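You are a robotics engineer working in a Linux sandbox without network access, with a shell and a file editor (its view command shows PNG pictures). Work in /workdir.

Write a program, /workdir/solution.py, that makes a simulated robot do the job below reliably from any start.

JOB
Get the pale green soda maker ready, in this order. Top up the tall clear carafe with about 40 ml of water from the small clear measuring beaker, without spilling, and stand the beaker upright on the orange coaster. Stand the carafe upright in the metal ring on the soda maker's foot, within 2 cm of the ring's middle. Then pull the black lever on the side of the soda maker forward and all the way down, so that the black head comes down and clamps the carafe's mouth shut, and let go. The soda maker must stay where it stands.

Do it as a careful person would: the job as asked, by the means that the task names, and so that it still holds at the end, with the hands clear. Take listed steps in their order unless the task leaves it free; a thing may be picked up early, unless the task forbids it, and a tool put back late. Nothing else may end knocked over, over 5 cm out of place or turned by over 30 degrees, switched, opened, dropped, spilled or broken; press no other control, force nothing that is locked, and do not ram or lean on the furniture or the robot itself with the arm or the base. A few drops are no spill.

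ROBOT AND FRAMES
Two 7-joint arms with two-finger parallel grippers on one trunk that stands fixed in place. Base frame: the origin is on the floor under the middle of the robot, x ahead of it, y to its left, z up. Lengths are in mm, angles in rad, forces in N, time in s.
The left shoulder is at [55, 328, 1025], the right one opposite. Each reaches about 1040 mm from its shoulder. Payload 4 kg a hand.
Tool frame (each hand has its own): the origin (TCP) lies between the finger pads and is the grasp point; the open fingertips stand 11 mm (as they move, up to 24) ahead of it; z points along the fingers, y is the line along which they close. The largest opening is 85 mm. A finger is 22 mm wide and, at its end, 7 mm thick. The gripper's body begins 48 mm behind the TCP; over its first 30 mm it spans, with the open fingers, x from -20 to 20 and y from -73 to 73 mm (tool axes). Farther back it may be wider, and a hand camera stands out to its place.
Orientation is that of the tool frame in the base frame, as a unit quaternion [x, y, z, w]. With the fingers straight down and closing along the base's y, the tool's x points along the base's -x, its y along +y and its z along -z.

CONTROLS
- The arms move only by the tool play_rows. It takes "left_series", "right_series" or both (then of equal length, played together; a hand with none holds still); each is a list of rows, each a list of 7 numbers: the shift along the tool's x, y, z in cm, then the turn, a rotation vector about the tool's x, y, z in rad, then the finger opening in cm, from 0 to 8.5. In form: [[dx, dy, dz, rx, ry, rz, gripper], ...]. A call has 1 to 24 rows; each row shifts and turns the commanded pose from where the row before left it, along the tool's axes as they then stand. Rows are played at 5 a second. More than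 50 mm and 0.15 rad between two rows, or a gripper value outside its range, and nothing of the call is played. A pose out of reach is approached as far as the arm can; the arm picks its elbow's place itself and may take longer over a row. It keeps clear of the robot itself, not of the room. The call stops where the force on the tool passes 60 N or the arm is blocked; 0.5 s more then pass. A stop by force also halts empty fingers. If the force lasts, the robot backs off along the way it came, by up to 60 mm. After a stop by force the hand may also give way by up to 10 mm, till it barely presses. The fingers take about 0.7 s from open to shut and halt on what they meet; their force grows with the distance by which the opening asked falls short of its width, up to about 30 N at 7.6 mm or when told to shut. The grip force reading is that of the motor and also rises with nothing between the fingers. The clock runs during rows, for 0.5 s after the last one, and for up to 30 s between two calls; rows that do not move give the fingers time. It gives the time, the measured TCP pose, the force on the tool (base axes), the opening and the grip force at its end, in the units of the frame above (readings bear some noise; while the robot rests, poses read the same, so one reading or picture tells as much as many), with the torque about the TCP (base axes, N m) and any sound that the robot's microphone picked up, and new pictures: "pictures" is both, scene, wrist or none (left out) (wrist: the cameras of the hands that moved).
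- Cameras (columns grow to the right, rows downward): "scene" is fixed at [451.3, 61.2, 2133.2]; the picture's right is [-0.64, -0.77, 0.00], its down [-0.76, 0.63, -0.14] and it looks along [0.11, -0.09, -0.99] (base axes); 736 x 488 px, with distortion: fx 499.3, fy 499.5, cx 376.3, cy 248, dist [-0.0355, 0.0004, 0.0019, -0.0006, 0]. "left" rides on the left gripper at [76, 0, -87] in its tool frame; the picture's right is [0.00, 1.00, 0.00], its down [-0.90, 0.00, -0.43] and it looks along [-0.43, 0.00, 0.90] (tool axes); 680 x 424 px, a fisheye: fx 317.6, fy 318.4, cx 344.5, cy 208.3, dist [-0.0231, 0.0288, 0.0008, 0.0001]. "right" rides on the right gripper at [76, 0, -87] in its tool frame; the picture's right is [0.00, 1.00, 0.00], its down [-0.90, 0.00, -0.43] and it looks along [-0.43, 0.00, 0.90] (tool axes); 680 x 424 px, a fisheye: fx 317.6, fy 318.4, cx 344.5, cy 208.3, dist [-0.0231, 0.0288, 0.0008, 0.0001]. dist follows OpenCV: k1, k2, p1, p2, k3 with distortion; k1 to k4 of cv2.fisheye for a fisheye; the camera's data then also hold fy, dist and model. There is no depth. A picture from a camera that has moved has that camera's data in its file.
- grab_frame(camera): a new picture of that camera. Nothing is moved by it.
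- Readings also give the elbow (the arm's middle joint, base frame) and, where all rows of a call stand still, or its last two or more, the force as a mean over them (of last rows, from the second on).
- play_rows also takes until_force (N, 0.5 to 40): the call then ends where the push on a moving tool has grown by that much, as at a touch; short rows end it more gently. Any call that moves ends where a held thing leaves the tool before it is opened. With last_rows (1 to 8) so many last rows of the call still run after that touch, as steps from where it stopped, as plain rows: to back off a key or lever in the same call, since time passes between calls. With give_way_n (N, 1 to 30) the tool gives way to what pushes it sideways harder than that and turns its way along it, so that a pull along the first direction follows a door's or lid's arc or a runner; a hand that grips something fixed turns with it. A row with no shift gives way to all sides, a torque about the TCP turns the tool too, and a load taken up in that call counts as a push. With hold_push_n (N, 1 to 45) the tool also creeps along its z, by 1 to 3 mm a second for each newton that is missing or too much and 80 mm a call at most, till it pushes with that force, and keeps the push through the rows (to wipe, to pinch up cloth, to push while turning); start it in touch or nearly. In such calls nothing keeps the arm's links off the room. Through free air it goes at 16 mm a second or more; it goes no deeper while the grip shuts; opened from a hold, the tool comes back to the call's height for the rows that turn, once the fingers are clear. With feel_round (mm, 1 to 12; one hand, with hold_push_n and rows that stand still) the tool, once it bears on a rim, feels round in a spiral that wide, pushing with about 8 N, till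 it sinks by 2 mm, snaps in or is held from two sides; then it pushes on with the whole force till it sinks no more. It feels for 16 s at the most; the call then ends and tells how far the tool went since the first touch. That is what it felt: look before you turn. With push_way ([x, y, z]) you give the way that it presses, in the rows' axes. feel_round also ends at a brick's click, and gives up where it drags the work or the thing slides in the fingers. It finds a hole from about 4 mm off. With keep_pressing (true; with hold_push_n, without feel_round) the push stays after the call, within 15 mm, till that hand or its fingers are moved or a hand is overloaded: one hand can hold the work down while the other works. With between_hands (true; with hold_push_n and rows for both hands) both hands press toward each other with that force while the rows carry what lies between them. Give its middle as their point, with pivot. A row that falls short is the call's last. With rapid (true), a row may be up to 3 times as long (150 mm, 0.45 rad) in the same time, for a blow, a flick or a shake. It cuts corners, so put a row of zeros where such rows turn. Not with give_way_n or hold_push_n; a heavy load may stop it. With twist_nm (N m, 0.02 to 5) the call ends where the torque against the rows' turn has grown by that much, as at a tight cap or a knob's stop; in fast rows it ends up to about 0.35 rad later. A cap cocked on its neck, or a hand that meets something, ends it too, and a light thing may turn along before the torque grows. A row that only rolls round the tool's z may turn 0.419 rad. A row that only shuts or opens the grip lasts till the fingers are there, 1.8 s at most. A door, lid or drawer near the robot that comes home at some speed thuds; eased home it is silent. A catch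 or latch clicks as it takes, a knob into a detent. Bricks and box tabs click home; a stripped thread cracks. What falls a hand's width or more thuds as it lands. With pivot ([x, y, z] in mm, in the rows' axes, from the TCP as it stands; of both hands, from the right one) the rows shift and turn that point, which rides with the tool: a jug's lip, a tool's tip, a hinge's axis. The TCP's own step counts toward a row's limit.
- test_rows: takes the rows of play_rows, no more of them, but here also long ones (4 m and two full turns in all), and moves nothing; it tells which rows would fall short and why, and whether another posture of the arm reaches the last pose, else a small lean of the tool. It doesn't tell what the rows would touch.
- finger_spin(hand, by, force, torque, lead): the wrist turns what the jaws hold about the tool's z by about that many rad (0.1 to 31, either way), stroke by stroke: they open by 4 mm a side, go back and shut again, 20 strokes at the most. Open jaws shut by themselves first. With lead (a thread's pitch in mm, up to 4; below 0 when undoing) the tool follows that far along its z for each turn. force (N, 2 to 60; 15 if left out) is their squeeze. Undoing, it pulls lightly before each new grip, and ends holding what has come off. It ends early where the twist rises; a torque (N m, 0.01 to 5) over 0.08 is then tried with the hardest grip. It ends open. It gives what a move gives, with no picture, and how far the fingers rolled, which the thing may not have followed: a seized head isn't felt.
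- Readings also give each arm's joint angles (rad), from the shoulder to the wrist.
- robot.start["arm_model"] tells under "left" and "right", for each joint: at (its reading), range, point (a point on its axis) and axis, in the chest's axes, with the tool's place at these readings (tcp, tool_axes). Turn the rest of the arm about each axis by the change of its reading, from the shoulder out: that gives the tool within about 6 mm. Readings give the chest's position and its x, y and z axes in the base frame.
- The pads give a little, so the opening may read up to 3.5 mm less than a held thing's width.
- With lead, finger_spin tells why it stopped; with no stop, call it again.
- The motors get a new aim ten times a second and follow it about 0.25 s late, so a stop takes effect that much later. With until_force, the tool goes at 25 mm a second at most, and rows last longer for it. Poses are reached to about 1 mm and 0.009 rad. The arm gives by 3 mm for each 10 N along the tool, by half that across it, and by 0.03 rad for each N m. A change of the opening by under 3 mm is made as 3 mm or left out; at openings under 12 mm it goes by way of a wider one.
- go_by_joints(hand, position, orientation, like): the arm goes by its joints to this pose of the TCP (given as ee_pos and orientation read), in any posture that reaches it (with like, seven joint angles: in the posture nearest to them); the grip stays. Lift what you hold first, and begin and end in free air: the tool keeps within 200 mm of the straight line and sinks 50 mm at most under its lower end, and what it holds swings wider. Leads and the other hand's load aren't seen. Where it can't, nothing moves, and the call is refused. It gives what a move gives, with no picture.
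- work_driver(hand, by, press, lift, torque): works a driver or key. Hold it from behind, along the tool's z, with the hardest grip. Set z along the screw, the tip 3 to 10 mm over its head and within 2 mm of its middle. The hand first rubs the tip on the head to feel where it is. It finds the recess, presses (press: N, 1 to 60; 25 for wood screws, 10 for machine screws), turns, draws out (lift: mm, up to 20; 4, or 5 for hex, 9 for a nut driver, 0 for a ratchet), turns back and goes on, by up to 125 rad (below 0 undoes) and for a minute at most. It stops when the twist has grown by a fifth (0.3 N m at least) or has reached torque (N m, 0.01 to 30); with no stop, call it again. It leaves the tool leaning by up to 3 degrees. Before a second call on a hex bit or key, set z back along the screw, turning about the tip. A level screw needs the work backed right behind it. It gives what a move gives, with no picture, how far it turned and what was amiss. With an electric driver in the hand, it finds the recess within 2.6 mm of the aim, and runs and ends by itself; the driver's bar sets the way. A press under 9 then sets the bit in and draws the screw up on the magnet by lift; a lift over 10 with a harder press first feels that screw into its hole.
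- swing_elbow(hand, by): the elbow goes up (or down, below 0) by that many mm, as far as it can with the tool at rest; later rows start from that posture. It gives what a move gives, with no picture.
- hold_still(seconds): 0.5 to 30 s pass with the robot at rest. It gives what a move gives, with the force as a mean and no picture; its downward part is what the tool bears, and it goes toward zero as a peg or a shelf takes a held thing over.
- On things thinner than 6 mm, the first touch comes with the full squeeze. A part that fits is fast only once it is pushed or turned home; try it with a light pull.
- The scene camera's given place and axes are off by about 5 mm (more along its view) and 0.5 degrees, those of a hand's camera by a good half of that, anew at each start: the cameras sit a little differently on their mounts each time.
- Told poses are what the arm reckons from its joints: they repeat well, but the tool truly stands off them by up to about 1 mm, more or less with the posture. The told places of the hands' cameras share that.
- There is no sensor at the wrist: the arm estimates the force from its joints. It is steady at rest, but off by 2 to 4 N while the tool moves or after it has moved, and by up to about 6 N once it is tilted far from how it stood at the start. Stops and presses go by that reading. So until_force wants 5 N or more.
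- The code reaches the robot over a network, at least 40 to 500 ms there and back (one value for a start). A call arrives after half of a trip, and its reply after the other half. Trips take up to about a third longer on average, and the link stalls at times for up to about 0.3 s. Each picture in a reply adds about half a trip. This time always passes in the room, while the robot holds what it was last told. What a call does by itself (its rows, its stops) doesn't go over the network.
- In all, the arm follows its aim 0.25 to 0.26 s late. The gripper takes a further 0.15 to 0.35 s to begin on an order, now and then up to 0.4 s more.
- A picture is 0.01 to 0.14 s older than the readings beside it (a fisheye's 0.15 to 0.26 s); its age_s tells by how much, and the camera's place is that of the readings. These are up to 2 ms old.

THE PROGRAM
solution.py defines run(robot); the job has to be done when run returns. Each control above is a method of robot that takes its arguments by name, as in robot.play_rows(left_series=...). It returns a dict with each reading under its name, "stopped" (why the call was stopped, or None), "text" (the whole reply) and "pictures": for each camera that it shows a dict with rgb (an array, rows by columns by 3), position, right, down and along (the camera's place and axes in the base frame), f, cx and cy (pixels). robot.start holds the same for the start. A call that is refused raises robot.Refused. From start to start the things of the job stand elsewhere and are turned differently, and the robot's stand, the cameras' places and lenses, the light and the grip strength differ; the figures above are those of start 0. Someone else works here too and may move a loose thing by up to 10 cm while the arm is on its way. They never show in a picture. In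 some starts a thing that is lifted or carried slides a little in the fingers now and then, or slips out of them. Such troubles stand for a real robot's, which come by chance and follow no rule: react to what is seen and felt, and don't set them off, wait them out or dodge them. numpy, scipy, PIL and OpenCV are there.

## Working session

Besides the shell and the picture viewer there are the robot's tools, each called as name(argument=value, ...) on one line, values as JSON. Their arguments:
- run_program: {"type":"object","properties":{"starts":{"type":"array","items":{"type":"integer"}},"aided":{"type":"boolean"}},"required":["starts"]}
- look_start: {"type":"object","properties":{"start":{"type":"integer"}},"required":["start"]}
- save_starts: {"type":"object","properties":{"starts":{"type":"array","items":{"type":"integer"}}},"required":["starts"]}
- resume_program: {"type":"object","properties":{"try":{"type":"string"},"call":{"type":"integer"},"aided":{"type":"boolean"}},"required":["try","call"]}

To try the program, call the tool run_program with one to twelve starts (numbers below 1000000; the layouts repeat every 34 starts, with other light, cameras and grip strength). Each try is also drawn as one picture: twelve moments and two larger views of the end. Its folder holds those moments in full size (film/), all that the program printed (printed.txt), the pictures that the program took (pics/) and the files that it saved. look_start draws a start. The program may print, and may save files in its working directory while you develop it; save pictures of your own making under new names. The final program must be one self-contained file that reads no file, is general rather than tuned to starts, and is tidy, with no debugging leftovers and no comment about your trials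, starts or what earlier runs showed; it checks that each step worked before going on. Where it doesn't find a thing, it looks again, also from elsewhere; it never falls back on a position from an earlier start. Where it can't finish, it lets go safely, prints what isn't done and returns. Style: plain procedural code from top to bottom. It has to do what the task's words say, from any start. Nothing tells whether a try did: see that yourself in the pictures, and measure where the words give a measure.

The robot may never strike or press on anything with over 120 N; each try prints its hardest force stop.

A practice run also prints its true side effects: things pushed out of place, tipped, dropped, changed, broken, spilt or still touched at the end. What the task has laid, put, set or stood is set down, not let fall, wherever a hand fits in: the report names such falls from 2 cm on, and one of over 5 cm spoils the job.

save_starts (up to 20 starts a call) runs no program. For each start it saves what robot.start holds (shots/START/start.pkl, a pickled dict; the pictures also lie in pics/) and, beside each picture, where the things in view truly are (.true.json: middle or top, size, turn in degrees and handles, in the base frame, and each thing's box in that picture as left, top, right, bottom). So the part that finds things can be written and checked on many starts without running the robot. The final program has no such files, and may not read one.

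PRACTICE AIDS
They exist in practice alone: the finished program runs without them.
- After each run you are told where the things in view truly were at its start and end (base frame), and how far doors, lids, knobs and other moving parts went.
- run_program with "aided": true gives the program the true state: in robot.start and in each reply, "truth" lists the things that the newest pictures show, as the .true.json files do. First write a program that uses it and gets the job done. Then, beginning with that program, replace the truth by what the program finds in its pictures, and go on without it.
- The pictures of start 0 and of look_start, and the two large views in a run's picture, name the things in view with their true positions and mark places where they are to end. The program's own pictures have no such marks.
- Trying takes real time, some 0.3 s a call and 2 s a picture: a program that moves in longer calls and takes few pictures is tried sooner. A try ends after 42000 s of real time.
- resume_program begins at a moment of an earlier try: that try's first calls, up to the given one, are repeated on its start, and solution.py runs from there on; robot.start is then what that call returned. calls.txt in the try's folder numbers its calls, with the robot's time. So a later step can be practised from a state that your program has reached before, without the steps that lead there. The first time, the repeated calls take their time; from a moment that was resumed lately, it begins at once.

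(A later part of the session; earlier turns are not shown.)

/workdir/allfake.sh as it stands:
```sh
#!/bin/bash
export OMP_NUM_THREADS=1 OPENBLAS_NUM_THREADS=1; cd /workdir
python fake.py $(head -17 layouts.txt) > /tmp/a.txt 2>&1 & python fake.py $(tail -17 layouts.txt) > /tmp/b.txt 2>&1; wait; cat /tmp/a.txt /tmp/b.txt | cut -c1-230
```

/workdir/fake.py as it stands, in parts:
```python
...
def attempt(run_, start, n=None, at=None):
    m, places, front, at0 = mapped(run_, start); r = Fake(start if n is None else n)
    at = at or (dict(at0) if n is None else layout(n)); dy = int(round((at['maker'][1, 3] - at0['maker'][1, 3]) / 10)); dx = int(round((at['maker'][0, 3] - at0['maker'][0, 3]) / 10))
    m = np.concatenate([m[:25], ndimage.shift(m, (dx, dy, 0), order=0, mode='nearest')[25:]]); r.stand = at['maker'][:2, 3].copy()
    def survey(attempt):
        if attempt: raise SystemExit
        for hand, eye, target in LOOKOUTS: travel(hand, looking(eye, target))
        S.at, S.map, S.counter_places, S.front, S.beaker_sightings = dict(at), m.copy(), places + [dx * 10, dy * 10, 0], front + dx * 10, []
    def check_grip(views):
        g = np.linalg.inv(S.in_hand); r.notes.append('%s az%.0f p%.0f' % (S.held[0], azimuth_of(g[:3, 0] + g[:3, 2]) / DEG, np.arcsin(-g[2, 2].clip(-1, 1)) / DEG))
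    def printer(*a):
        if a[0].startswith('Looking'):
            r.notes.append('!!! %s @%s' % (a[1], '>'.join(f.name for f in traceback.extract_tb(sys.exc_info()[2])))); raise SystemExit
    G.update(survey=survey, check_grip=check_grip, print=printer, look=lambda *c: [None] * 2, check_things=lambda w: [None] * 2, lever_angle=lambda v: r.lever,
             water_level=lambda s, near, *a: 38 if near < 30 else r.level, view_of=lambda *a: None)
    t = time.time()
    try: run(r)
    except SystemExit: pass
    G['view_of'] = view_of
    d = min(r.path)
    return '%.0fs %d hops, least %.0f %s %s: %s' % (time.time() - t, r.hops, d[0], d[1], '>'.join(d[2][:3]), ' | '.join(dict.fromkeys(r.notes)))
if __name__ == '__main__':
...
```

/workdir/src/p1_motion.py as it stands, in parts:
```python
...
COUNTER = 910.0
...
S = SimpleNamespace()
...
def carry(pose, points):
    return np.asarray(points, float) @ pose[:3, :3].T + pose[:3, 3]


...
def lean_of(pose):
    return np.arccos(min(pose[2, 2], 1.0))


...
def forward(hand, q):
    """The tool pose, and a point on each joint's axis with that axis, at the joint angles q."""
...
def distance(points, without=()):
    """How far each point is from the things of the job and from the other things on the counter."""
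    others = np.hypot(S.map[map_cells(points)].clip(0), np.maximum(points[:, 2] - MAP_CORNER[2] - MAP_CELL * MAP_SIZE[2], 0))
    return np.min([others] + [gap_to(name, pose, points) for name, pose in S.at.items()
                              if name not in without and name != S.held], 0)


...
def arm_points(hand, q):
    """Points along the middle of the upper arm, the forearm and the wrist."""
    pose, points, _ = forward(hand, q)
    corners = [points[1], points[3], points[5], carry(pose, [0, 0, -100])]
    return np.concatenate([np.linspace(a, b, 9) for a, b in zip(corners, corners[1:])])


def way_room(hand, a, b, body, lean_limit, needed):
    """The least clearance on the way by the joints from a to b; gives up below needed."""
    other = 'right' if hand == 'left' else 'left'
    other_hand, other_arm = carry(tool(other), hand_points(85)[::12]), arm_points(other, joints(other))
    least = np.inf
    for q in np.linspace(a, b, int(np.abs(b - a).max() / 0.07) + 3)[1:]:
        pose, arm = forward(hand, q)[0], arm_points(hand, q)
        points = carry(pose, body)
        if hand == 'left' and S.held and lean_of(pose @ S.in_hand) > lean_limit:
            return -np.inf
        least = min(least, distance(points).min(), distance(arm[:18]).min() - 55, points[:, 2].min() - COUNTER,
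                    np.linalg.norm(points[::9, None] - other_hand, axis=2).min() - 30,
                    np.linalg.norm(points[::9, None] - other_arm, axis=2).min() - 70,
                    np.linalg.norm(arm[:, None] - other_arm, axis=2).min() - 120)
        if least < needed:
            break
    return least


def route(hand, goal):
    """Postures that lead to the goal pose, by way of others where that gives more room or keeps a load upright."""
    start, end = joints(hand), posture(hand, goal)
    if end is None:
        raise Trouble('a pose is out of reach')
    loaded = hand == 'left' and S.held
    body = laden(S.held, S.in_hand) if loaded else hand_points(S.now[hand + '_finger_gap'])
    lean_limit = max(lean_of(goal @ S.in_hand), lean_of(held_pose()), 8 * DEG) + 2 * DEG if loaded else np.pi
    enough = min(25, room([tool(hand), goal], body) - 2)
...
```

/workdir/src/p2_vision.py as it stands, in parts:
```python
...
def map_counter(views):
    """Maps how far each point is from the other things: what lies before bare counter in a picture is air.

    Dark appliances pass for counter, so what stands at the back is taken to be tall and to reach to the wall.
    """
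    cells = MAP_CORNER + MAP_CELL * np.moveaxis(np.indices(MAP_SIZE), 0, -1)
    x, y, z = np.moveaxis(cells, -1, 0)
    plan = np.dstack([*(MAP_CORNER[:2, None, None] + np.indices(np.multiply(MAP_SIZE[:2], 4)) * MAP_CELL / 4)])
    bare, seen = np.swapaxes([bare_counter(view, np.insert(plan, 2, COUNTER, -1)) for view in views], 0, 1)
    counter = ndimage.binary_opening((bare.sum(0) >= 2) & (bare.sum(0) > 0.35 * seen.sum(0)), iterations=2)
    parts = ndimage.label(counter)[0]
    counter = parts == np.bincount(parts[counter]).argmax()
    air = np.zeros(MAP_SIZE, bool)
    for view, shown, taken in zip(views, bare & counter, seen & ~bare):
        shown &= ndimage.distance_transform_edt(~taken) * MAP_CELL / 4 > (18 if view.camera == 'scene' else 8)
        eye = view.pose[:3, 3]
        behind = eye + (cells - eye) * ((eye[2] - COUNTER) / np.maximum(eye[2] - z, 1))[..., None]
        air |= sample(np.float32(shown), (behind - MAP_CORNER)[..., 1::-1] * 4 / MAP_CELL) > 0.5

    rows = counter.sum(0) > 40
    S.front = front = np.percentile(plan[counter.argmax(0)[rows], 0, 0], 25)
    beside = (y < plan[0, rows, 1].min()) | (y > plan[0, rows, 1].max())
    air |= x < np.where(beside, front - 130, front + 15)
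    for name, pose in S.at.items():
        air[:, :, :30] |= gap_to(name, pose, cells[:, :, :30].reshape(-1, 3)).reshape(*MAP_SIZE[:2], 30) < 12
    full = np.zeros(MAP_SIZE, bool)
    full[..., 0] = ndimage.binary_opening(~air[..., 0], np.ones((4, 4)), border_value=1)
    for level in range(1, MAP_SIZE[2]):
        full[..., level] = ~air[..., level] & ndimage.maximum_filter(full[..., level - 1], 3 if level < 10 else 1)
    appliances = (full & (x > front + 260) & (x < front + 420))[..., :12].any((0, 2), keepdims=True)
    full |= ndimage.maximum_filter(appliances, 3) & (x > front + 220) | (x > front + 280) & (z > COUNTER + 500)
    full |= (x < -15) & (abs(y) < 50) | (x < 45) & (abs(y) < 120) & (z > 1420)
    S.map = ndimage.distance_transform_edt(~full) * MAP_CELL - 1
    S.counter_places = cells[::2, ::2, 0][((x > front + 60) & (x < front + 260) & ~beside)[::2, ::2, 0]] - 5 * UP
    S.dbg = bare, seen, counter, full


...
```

View /workdir/v/a.png

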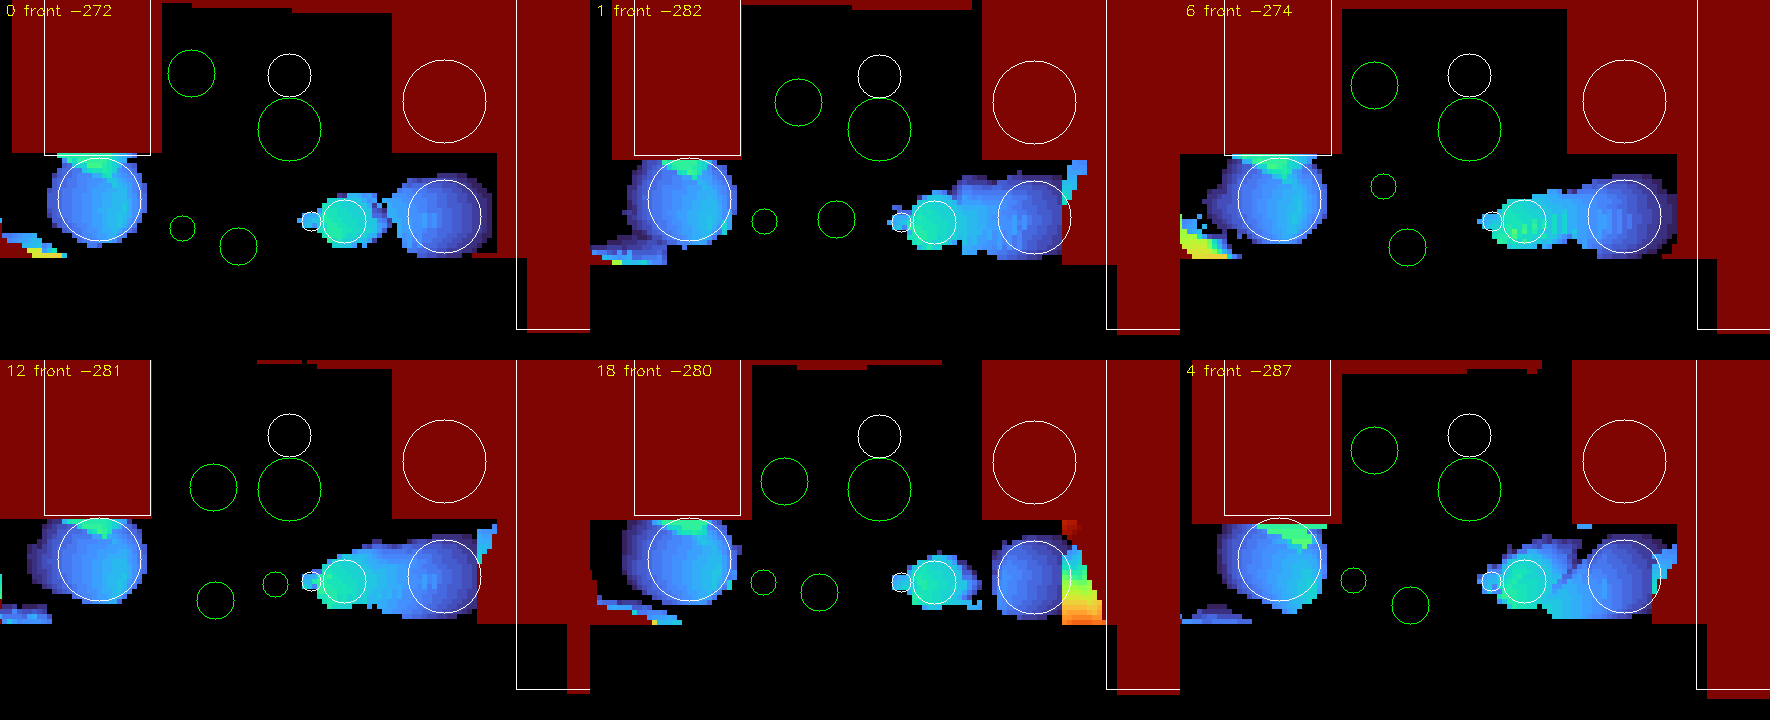

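```bash
cd /workdir && export OMP_NUM_THREADS=1 OPENBLAS_NUM_THREADS=1 && python - <<'E'
p=open('src/p2_vision.py').read()
a=p.index('    rows = counter.sum(0) > 40'); b=p.index('    for name, pose in S.at.items():\n        air')
p=p[:a]+'''    S.front = front = np.percentile(plan[counter.argmax(0)[counter.sum(0) > 40], 0, 0], 25)
    air |= x < front + 15
'''+p[b:]
p=p.replace('''    full |= (x < -15)''','''    walls = (full & (x < front + 60) & (z > COUNTER + 450)).any((0, 2), keepdims=True)
    full |= ndimage.maximum_filter(walls, 3) & (x > front - 140)
    full |= (x < -15)''')
p=p.replace("((x > front + 60) & (x < front + 260) & ~beside)","((x > front + 60) & (x < front + 260))")
p=p.replace('''    Dark appliances pass for counter, so what stands at the back is taken to be tall and to reach to the wall.
''','''    Dark appliances pass for counter, so what stands at the back is taken to be a tall block that reaches to the wall.
    What ends the counter at a side is taken to stand out before it, and cupboards to hang over its back.
''')
open('src/p2_vision.py','w').write(p)
p=open('src/p1_motion.py').read()
a=p.index('    least = np.inf\n    for q in np.linspace(a, b'); b=p.index('def route(')
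p=p[:a]+'''    stride = 0.07 / (np.abs(b - a).max() + 1e-6)
    least, share, step, points = np.inf, 0.0, stride / 5, carry(forward(hand, a)[0], body)
    while share < 1 and least >= needed:
        share = min(share + step, 1)
        q = a + (b - a) * share
        pose, arm = forward(hand, q)[0], arm_points(hand, q)
        last, points = points, carry(pose, body)
        if hand == 'left' and S.held and lean_of(pose @ S.in_hand) > lean_limit:
            return -np.inf
        clearance = min(distance(points).min(), distance(arm[:18]).min() - 55, points[:, 2].min() - COUNTER,
                        np.linalg.norm(points[::9, None] - other_hand, axis=2).min() - 30,
                        np.linalg.norm(points[::9, None] - other_arm, axis=2).min() - 70,
                        np.linalg.norm(arm[:, None] - other_arm, axis=2).min() - 120)
        least = min(least, clearance)
        step = min(stride, step * max(clearance, 10) / (np.linalg.norm(points - last, axis=1).max() + 1e-6))
    return least


'''+p[b:]
open('src/p1_motion.py','w').write(p)
E
./allfake.sh | sed -E 's/ hops, least//' | cut -c1-200
```

```text
13_0:0 14s 42 0 l [-11, 54, 19] pitcher [-164, -77, 1032] map0 carafe_to_ring>take>travel: b az166 p90 | b az166 p64 | c az-5 p8
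13_9:1 15s 44 35 l [17, -68, -21] dish [-215, 293, 980] map29 top_up>take_beaker>take: b az-140 p90 | b az180 p52 | c az-20 p8
13_12:2 12s 45 13 l [-6, -78, -45] pasta [-47, 264, 1061] map19 carafe_to_ring>take>set_fingers: b az140 p90 | b az28 p40 | c az-20 p8
13_1:3 25s 43 23 l [-108, 39, 18] handle [-176, -2, 1024] map29 carafe_to_ring>travel: b az180 p90 | b az180 p52 | c az-20 p8 | jump 0.32 run | jump 0.34 run
13_1:4 8s 23 35 l [17, -68, -21] dish [-215, 293, 980] map21 top_up>take_beaker>take: b az-140 p90 | !!! there is no room to set the beaker down @run>beaker_to_coaster>take_beaker>put_aside
13_18:5 17s 40 28 l [-176, 38, 17] handle [-170, 2, 960] map35 carafe_to_ring>travel: b az14 p78 | b az0 p64 | c az-5 p8
13_0:6 11s 33 19 l [17, -78, -84] pasta [49, 258, 1130] map0 carafe_to_ring>take>set_fingers: b az180 p90 | b az180 p64 | c az-5 p8
13_9:7 9s 35 8 l [11, -47, 19] dish [-165, 290, 943] map9 top_up>take_beaker>take: b az28 p78 | jump 0.33 top_up | b az0 p64 | c az-5 p8
10_4:8 21s 48 28 l [17, -78, -84] pasta [-39, 249, 1119] map9 carafe_to_ring>take>set_fingers: b az-166 p90 | b az180 p52 | c az-20 p8 | jump 0.31 run
13_1:9 14s 43 11 l [17, -76, -21] pasta [68, 266, 1070] map9 carafe_to_ring>take>set_fingers: b az-152 p90 | b az180 p52 | c az-20 p8
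13_9:10 10s 44 15 l [-11, -47, 19] dish [-116, 283, 940] map13 top_up>take_beaker>take: b az152 p90 | b az180 p52 | c az-5 p8
13_12:11 14s 41 11 l [-17, -68, -21] pasta [-57, 267, 1075] map9 beaker_to_coaster>take_beaker>take: b az-140 p90 | b az0 p52 | c az-5 p8
13_1:12 14s 43 16 l [17, -70, -45] pasta [-65, 267, 1007] map13 beaker_to_coaster>take_beaker>take: b az140 p90 | b az-14 p64 | c az-5 p8
13_9:13 10s 40 31 l [17, -76, -21] pasta [-8, 246, 1074] map9 carafe_to_ring>take>set_fingers: b az166 p90 | b az180 p64 | c az-5 p8
13_12:14 9s 36 3 l [75, -33, -140] pasta [-54, 274, 1194] map9 beaker_to_coaster>take_beaker>put_aside: b az-152 p90 | b az180 p64 | c az-5 p8
13_0:15 12s 42 29 l [17, -68, -21] dish [-172, 278, 980] map21 top_up>take_beaker>take: b az-180 p90 | b az180 p52 | c az-20 p8
13_1:16 10s 28 18 l [17, 68, -21] dish [-154, 293, 980] map13 top_up>take_beaker>take: b az-40 p90 | !!! there is no room to set the beaker down @run>beaker_to_coaster>take_beaker>put_aside
13_12:17 14s 49 18 l [17, -68, -21] pasta [-64, 264, 992] map21 beaker_to_coaster>take_beaker>take: b az-152 p90 | b az-14 p52 | c az-50 p8
13_0:18 10s 37 0 r [-11, 42, 19] pitcher [-226, -113, 986] map0 top_up>watch>travel: b az-140 p90 | b az180 p64 | c az10 p8 | !!! there is no room for the hand @run>carafe_to_ring>watch>needed
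13_1:19 20s 42 4 l [17, -78, -84] pasta [-41, 273, 1119] map9 carafe_to_ring>take>set_fingers: b az-152 p90 | b az180 p52 | c az-20 p8 | jump 0.31 run
10_4:20 13s 42 34 l [17, -68, -21] pasta [15, 243, 984] map19 beaker_to_coaster>stand_on>let_go: b az-152 p78 | b az166 p52 | c az-20 p8 | jump 0.54 run
13_1:21 15s 43 9 l [17, -76, -21] pasta [-24, 268, 1070] map9 carafe_to_ring>take>set_fingers: b az180 p90 | b az166 p52 | c az-20 p8 | jump 0.32 run | jump 0.34 run
13_9:22 14s 42 25 l [17, -68, -21] dish [-202, 298, 980] map16 top_up>take_beaker>take: b az-152 p90 | b az152 p64 | c az-50 p8
10_4:23 6s 16 54 r [-17, -78, -84] fridge [-414, -403, 1214] map100 : c az-35 p8 | !!! there is no room to set the carafe down @run>top_up>take_beaker>put_aside
13_0:24 11s 31 0 r [-11, 42, -20] fridge [-246, -470, 1128] map0 top_up>travel: b az152 p78 | b az180 p52 | c az-20 p8 | !!! there is no room for the hand @run>carafe_to_ring>watch>needed
13_9:25 8s 43 40 l [-176, 38, 17] handle [-155, 8, 965] map39 carafe_to_ring>travel: b az180 p78 | c az-5 p8
13_18:26 10s 40 14 l [17, -78, -45] pasta [-45, 263, 1089] map0 carafe_to_ring>take>set_fingers: b az-180 p90 | b az180 p52 | c az-20 p8
13_1:27 17s 40 10 l [17, -78, -84] pasta [34, 267, 1119] map9 carafe_to_ring>take>set_fingers: b az180 p90 | b az152 p52 | c az-20 p8
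13_9:28 12s 42 24 l [-32, 3, -9] dish [-142, 274, 974] map21 top_up>take_beaker>take: b az-180 p90 | b az-166 p64 | c az-20 p8 | jump 0.32 run | jump 0.34 run
10_4:29 10s 26 19 l [17, 68, -21] dish [-115, 291, 980] map13 top_up>take_beaker>take: b az152 p90 | !!! there is no room to set the beaker down @run>beaker_to_coaster>take_beaker>put_aside
13_1:30 28s 17 50 l [-17, 76, -21] handle [-189, -3, 1073] map45 top_up>take_beaker>take: c az-20 p8 | !!! there is no room to set the carafe down @run>top_up>take_beaker>put_aside
13_9:31 10s 39 27 l [-17, -78, -84] pasta [-33, 250, 1129] map9 carafe_to_ring>take>set_fingers: b az0 p78 | c az-5 p8
13_12:32 13s 43 15 l [17, -68, -21] pasta [22, 262, 984] map19 beaker_to_coaster>stand_on>let_go: b az180 p90 | b az180 p52 | c az-20 p8
13_9:33 15s 52 9 l [11, -47, 19] dish [-185, 297, 951] map9 beaker_to_coaster>take_beaker>take: b az-140 p90 | b az180 p52 | c az-20 p8 | jump 0.54 run
```

```bash
cd /workdir && ls && cat build.sh && wc -l src/*.py
```

```text
allfake.sh
build.sh
emu.py
fake.py
kin.py
layouts.txt
lev.py
mont.py
off.py
pics
rect.py
replay.py
runs
rv.py
shapefit.py
shots
solution.py
src
src_old1
start0
summ.sh
sv.py
t1.py
t2.py
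t_app.py
t_cal.py
t_hand.py
t_head.py
t_level.py
t_level2.py
t_level3.py
t_lever.py
t_map.py
t_map2.py
t_orange.py
t_search.py
tab.py
v
vt.py
#!/bin/bash
# build.sh dev | final
cd /workdir/src
case $1 in
 dev) cat p1_motion.py p2_vision.py p3_steps.py rec.py;;
 final) cat p1_motion.py p2_vision.py p3_steps.py | grep -v -E '^\s*(log\(|S\.dbg = )';;
esac > ../solution.py
python -c "compile(open('/workdir/solution.py').read(),'s','exec')"
   44 src/arm.py
   45 src/base.py
   41 src/dev.py
   25 src/e1.py
   37 src/e2.py
   35 src/e3.py
   34 src/e4.py
  383 src/p1_motion.py
  437 src/p2_vision.py
  349 src/p3_steps.py
   66 src/rec.py
   66 src/stub.py
 1562 total
```

```bash
cd /workdir && cat src/p1_motion.py
```

```text
"""Tops up the carafe from the beaker, stands both in their places and clamps the soda maker.

Lengths are in mm, angles in rad, poses are 4 x 4 matrices in the base frame.
"""
from types import SimpleNamespace

import cv2
import numpy as np
from scipy import ndimage, optimize, spatial
from scipy.spatial.transform import Rotation

DEG = np.pi / 180
UP = np.array([0.0, 0.0, 1.0])
COUNTER = 910.0
SHOULDER, WRIST = np.array([55.0, 328, 1025]), 320.0
WANTED_ML, ENOUGH_ML = 40.0, 34.0

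# Shapes, each in its own frame on the counter. Cylinders are (x, y, radius, bottom, top).
# The beaker's x points to its spout; the soda maker's points from the ring to the column.
BEAKER_TOP, BEAKER_RADIUS, SPOUT = 70.0, 26.0, 33.0
CARAFE_TOP, MOUTH_RADIUS, NECK = 194.0, 28.5, 177.0
COASTER_TOP, COASTER_RADIUS = 6.0, 48.0
FOOT_TOP, HEAD_TRAVEL = 16.0, 53.3
LEVER_PIVOT = np.array([15.0, -56.0, 322.0])
SOLIDS = {
    'beaker': [(0, 0, 26, 0, 70), (27, 0, 6, 58, 70), (-33, 0, 7, 12, 66), (-46, 0, 7, 12, 66), (-58, 0, 7, 12, 66)],
    'carafe': [(0, 0, 39, 0, 135), (0, 0, 34, 135, 160), (0, 0, 28.5, 160, 194)],
    'coaster': [(0, 0, 48, 0, 6)],
    'maker': [(-10, 0, 65, 0, 24), (45, 0, 63, 0, 16), (100, 0, 63, 0, 16), (107, 0, 44, 0, 352),
              (0, 0, 42, 298, 352), (40, 0, 42, 298, 352), (80, 0, 42, 298, 352), (0, 0, 33, 256, 298),
              (25, 0, 19, 352, 372), (15, -56, 11, 312, 412), (-25, -56, 11, 312, 340), (-60, -56, 15, 312, 340)],
}
# Boxes of the hand behind its fingers, in the tool frame: x from, x to, half width, z from, z to.
HAND_BOXES = [(-18, 18, 40, -100, -48), (-56, -37, 18, -120, -84), (65, 100, 15, -115, -84),
              (36, 75, 46, -168, -140)]

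MAP_CORNER, MAP_CELL, MAP_SIZE = np.array([-150.0, -750, COUNTER + 5]), 10.0, (130, 150, 70)

OPENING = {'beaker': 70.0, 'carafe': 85.0}
READY_TILT, LEVER_DOWN = 24 * DEG, 80 * DEG
BEAKER_ML_PER_MM, CARAFE_ML_PER_MM = 1.81, 4.14
# The height of the water that stays in the beaker, and the tilt in degrees that leaves it there.
TILT_FOR_LEVEL = [(8, 82), (13, 75), (16, 71), (18.7, 68), (22.3, 65), (26, 62), (33, 55)]

S = SimpleNamespace()


class Trouble(Exception):
    """A step did not work, or things are not as they were."""


# ---------------------------------------------------------------- poses

def turn(vector):
    return cv2.Rodrigues(np.array(vector, float))[0]


def turn_between(a, b):
    """The rotation vector that takes pose a to pose b, in a's axes."""
    return Rotation.from_matrix(a[:3, :3].T @ b[:3, :3]).as_rotvec()


def frame(position=(0, 0, 0), rotation=np.eye(3)):
    pose = np.eye(4)
    pose[:3, :3], pose[:3, 3] = rotation, position
    return pose


def carry(pose, points):
    return np.asarray(points, float) @ pose[:3, :3].T + pose[:3, 3]


def heading(azimuth):
    return np.array([np.cos(azimuth), np.sin(azimuth), 0.0])


def azimuth_of(vector):
    return np.arctan2(vector[1], vector[0])


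def standing(x, y, yaw=0.0, z=COUNTER):
    return frame([x, y, z], turn(yaw * UP))


def lean_of(pose):
    return np.arccos(min(pose[2, 2], 1.0))


def pointing(position, azimuth, pitch, roll=0.0):
    """The tool pose with its fingers pitched down along an azimuth and its camera on top."""
    return frame(position, turn(azimuth * UP) @ turn([0, pitch + np.pi / 2, 0]) @ turn([0, 0, np.pi + roll]))


def looking(eye, target):
    """The tool pose whose camera is at eye and looks at target."""
    way = np.subtract(target, eye)
    pitch = np.arctan2(-way[2], np.hypot(way[0], way[1])) - 0.444
    return pointing(eye, azimuth_of(way), pitch) @ frame([-76, 0, 87])


def raised(pose, by):
    return frame(by * UP) @ pose


def drawn_back(pose, by):
    return pose @ frame([0, 0, -by])


def stood_off(pose):
    """The pose behind and above a grip, from where the hand comes in and to where it leaves."""
    return raised(drawn_back(pose, 42), 53)


def steps(a, b, shift, angle=0.1):
    """Evenly spaced poses after a, up to b."""
    way, spin = b[:3, 3] - a[:3, 3], turn_between(a, b)
    count = int(np.ceil(max(np.linalg.norm(way) / shift, np.linalg.norm(spin) / angle, 1e-6)))
    return [frame(a[:3, 3] + way * k / count, a[:3, :3] @ turn(spin * k / count)) for k in range(1, count + 1)]


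# ---------------------------------------------------------------- the arms

def note(reply):
    S.now.update(reply)
    return reply


def wait(seconds):
    note(S.robot.hold_still(seconds=seconds))
    check_hold()


def tool(hand):
    return frame(S.now[hand + '_ee_pos'], Rotation.from_quat(S.now[hand + '_orientation']).as_matrix())


def joints(hand):
    return np.array(S.now[hand + '_joint angles'])


def forward(hand, q):
    """The tool pose, and a point on each joint's axis with that axis, at the joint angles q."""
    model = S.robot.start['arm_model'][hand]
    rotation, shift = np.eye(3), np.array(S.robot.start['chest position'])
    points, axes = [], []
    for point, axis, change in zip(np.array(model['point']), np.array(model['axis']), q - np.array(model['at'])):
        points.append(rotation @ point + shift)
        axes.append(rotation @ axis)
        rotation = rotation @ turn(axis * change)
        shift = points[-1] - rotation @ point
    pose = frame(rotation @ model['tcp'] + shift, rotation @ np.transpose(model['tool_axes']))
    return pose, np.array(points), np.array(axes)


def posture(hand, pose, near=None):
    """Joint angles for a pose, or None: those nearest to near, or else with the elbow upright."""
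    low, high = (np.array(S.robot.start['arm_model'][hand]['range']) + [0.06, -0.06]).T
    side = 1 if hand == 'left' else -1
    inward = np.clip(-side * azimuth_of(carry(pose, [0, 0, -WRIST]) - SHOULDER * [1, side, 1]), -1.3, 1.3)
    q = np.array([inward, 0.1, 0, 1.7, 0, 0.3, 0]) if near is None else near
    for count in range(45):
        reached, points, axes = forward(hand, q)
        miss = np.r_[(pose[:3, 3] - reached[:3, 3]) / 300, reached[:3, :3] @ turn_between(reached, pose)]
        settling = near is None and count < 25
        if np.linalg.norm(miss) < 0.003 and not settling:
            return q
        jacobian = np.r_[np.cross(axes, reached[:3, 3] - points).T / 300, axes.T]
        pull = settling * np.array([0, 0, 0.03, 0, 0.004, 0, 0.001])
        change = np.linalg.solve(jacobian.T @ jacobian + np.diag(pull + 0.003), jacobian.T @ miss - pull * q)
        q = q + change * 0.4 / max(np.abs(change).max(), 0.4)
        if settling and count > 8 and 2 * abs(q[4]) + abs(q[6]) > 1.5 * np.pi:
            q[4:] = q[4] - np.pi * np.sign(q[4]), -q[5], q[6] - np.pi * np.sign(q[6])
        q = np.clip(q, low, high)
    return None


def reaches(hand, poses):
    """Whether the arm can run through these poses in rows, clear of things and with its elbow upright."""
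    q = None
    for pose in poses[:1] + [pose for a, b in zip(poses, poses[1:]) for pose in steps(a, b, 30)]:
        last, q = q, posture(hand, pose, q)
        if q is None or abs(q[2]) > 0.9 or not 0.3 < q[3] < 2.42 or distance(arm_points(hand, q)[:18]).min() < 60:
            return False
        if last is not None and np.abs(q - last).max() > 0.3:
            return False
    return True


def play(hand, poses, **options):
    """Plays a row for each pose, or more for a long step; tells whether all of them ran without a stop."""
    poses = [pose for a, b in zip([S.aim[hand]] + poses, poses) for pose in steps(a, b, 45, 0.14)]
    for first in range(0, len(poses), 24):
        rows = []
        for pose in poses[first:first + 24]:
            last = S.aim[hand]
            shift = last[:3, :3].T @ (pose[:3, 3] - last[:3, 3]) / 10
            rows.append([*shift.tolist(), *turn_between(last, pose).tolist(), S.opening[hand] / 10])
            S.aim[hand] = pose
        reply = note(S.robot.play_rows(**{hand + '_series': rows}, **options))
        if reply['stopped'] or np.linalg.norm(tool(hand)[:3, 3] - S.aim[hand][:3, 3]) > 12:
            S.aim[hand] = tool(hand)
            check_hold()
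            return False
    check_hold()
    return True


def slide(hand, pose, shift=15, **options):
    """Moves the tool straight to a pose; tells whether it got there without a stop."""
    return play(hand, steps(S.aim[hand], pose, shift, 0.08), **options)


def set_fingers(hand, opening):
    """Opens or shuts the fingers and returns the gap between them."""
    S.opening[hand] = float(opening)
    play(hand, [S.aim[hand]] * 2)
    return S.now[hand + '_finger_gap']


def held_pose():
    return tool('left') @ S.in_hand


def ground(name, places):
    """The height on which a thing stands at these places."""
    base, top = {'beaker': ('coaster', COASTER_TOP), 'carafe': ('maker', FOOT_TOP)}.get(name, (name, 0))
    return COUNTER + (top and top * (np.linalg.norm(places[..., :2] - S.at[base][:2, 3], axis=-1) < 40))


def release():
    """Notes that what was held now stands under the hand, and returns its name."""
    name, pose, S.held = S.held, held_pose(), None
    S.at[name] = standing(*pose[:2, 3], azimuth_of(pose[:3, 0]), ground(name, pose[:3, 3]))
    return name


def check_hold():
    if S.held and S.now['left_finger_gap'] < 40:
        raise Trouble(f'the {release()} slipped out of the fingers')


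# ---------------------------------------------------------------- keeping clear

def box_points(x_from, x_to, y_from, y_to, z_from, z_to):
    spans = [np.linspace(a, b, int((b - a) / 14) + 2) for a, b in ((x_from, x_to), (y_from, y_to), (z_from, z_to))]
    return np.stack(np.meshgrid(*spans), -1).reshape(-1, 3)


def circle(radius, z, count=24, start=0.0, end=2 * np.pi):
    angle = start + (np.arange(count) + 0.5) / count * (end - start)
    return np.stack([radius * np.cos(angle), radius * np.sin(angle), z + 0 * angle], -1)


def hand_points(opening):
    finger = np.r_[box_points(-11, 11, opening / 2, opening / 2 + 12, -20, 19),
                   box_points(-17, 17, opening / 2 + 8, opening / 2 + 33, -40, -21),
                   box_points(-17, 17, 54, max(66, opening / 2 + 35), -84, -45)]
    wrist = [circle(38 if z > -260 else 50, z, 14) for z in range(-100, -370, -20)]
    boxes = [box_points(a, b, -half, half, c, d) for a, b, half, c, d in HAND_BOXES]
    return np.concatenate([finger, finger * [1, -1, 1], *wrist, *boxes])


def solid_points(name):
    return np.concatenate([circle(radius, z, int(radius / 2) + 3) + [x, y, 0] for x, y, radius, bottom, top in SOLIDS[name]
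                           for z in np.linspace(bottom, top, int((top - bottom) / 14) + 2)])


def laden(name, in_hand):
    """The points of the left hand with a thing in it."""
    return np.r_[hand_points(54), carry(in_hand, solid_points(name))]


def gap_to(name, pose, points):
    """How far each point is from a thing of the job."""
    x, y, radius, bottom, top = np.array(SOLIDS[name], float).T[..., None]
    px, py, pz = carry(np.linalg.inv(pose), points).T
    out, over = np.hypot(px - x, py - y) - radius, np.maximum(bottom - pz, pz - top)
    return (np.hypot(np.maximum(out, 0), np.maximum(over, 0)) + np.minimum(np.maximum(out, over), 0)).min(0)


def map_cells(points):
    return tuple(np.clip(np.rint((points - MAP_CORNER) / MAP_CELL).astype(int), 0, np.array(MAP_SIZE) - 1).T)


def distance(points, without=()):
    """How far each point is from the things of the job and from the other things on the counter."""
    others = np.hypot(S.map[map_cells(points)].clip(0), np.maximum(points[:, 2] - MAP_CORNER[2] - MAP_CELL * MAP_SIZE[2], 0))
    return np.min([others] + [gap_to(name, pose, points) for name, pose in S.at.items()
                              if name not in without and name != S.held], 0)


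def room(poses, body, without=()):
    """The least clearance of a body, given as points, at these poses."""
    return min(distance(carry(pose, body), without).min() for pose in poses)


def arm_points(hand, q):
    """Points along the middle of the upper arm, the forearm and the wrist."""
    pose, points, _ = forward(hand, q)
    corners = [points[1], points[3], points[5], carry(pose, [0, 0, -100])]
    return np.concatenate([np.linspace(a, b, 9) for a, b in zip(corners, corners[1:])])


def way_room(hand, a, b, body, lean_limit, needed):
    """The least clearance on the way by the joints from a to b; gives up below needed."""
    other = 'right' if hand == 'left' else 'left'
    other_hand, other_arm = carry(tool(other), hand_points(85)[::12]), arm_points(other, joints(other))
    stride = 0.07 / (np.abs(b - a).max() + 1e-6)
    least, share, step, points = np.inf, 0.0, stride / 5, carry(forward(hand, a)[0], body)
    while share < 1 and least >= needed:
        share = min(share + step, 1)
        q = a + (b - a) * share
        pose, arm = forward(hand, q)[0], arm_points(hand, q)
        last, points = points, carry(pose, body)
        if hand == 'left' and S.held and lean_of(pose @ S.in_hand) > lean_limit:
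            return -np.inf
        clearance = min(distance(points).min(), distance(arm[:18]).min() - 55, points[:, 2].min() - COUNTER,
                        np.linalg.norm(points[::9, None] - other_hand, axis=2).min() - 30,
                        np.linalg.norm(points[::9, None] - other_arm, axis=2).min() - 70,
                        np.linalg.norm(arm[:, None] - other_arm, axis=2).min() - 120)
        least = min(least, clearance)
        step = min(stride, step * max(clearance, 10) / (np.linalg.norm(points - last, axis=1).max() + 1e-6))
    return least


def route(hand, goal):
    """Postures that lead to the goal pose, by way of others where that gives more room or keeps a load upright."""
    start, end = joints(hand), posture(hand, goal)
    if end is None:
        raise Trouble('a pose is out of reach')
    loaded = hand == 'left' and S.held
    body = laden(S.held, S.in_hand) if loaded else hand_points(S.now[hand + '_finger_gap'])
    lean_limit = max(lean_of(goal @ S.in_hand), lean_of(held_pose()), 8 * DEG) + 2 * DEG if loaded else np.pi
    enough = min(25, room([tool(hand), goal], body) - 2)
    best, best_room = [end], way_room(hand, start, end, body, lean_limit, -np.inf)
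    random = np.random.default_rng(0)
    for count in range(500):
        if best_room >= enough - count / 25 and best_room > min(4, enough):
            return best
        vias, bulge = [], (random.normal(size=3) * [1, 1, 0.5] + [-0.5, 0, 0.7]) * min(30 + count, 120)
        for share in np.linspace(0, 1, 3 + count % 4)[1:-1]:
            near = start + (end - start) * np.r_[[share] * 6, np.clip(random.normal(share, count / 400), 0, 1)]
            via = frame(bulge * np.sqrt(np.sin(share * np.pi)) + random.normal(size=3) * 15) @ forward(hand, near)[0]
            if loaded:
                via[:3, :3] = turn(np.cross((via @ S.in_hand)[:3, 2], UP)) @ via[:3, :3]
            vias.append(posture(hand, via, near))
        if all(q is not None and abs(q[2]) < 0.9 for q in vias):
            least = np.inf
            for a, b in zip([start] + vias, vias + [end]):
                if least > best_room:
                    least = min(least, way_room(hand, a, b, body, lean_limit, best_room))
            if least > best_room:
                best, best_room = vias + [end], least
    raise Trouble('there is no clear way for the hand')


def hop(hand, q):
    """Goes by the joints to q, in halves where the tool would swing wide or the arm finds no way."""
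    way = np.linspace(joints(hand), q, 9)
    places = np.array([forward(hand, part)[0][:3, 3] for part in way])
    wide = np.linalg.norm(places - np.linspace(places[0], places[-1], 9), axis=1).max()
    if wide < 130 and places[:, 2].min() > min(places[0, 2], places[-1, 2]) - 30:
        pose = forward(hand, q)[0]
        try:
            reply = note(S.robot.go_by_joints(hand=hand, position=pose[:3, 3].tolist(), like=q.tolist(),
                                              orientation=Rotation.from_matrix(pose[:3, :3]).as_quat().tolist()))
        except S.robot.Refused as refusal:
            if np.abs(q - way[0]).max() < 0.15:
                raise Trouble(f'the arm finds no way: {refusal}')
        else:
            S.aim[hand] = tool(hand) if reply['stopped'] else pose
            check_hold()
            if reply['stopped']:
                raise Trouble('the arm was stopped on its way: ' + reply['stopped'])
            return
    hop(hand, way[4])
    hop(hand, q)


def travel(hand, goal):
    """Takes the tool through free air to the goal pose."""
    for q in route(hand, goal):
        hop(hand, q)
```

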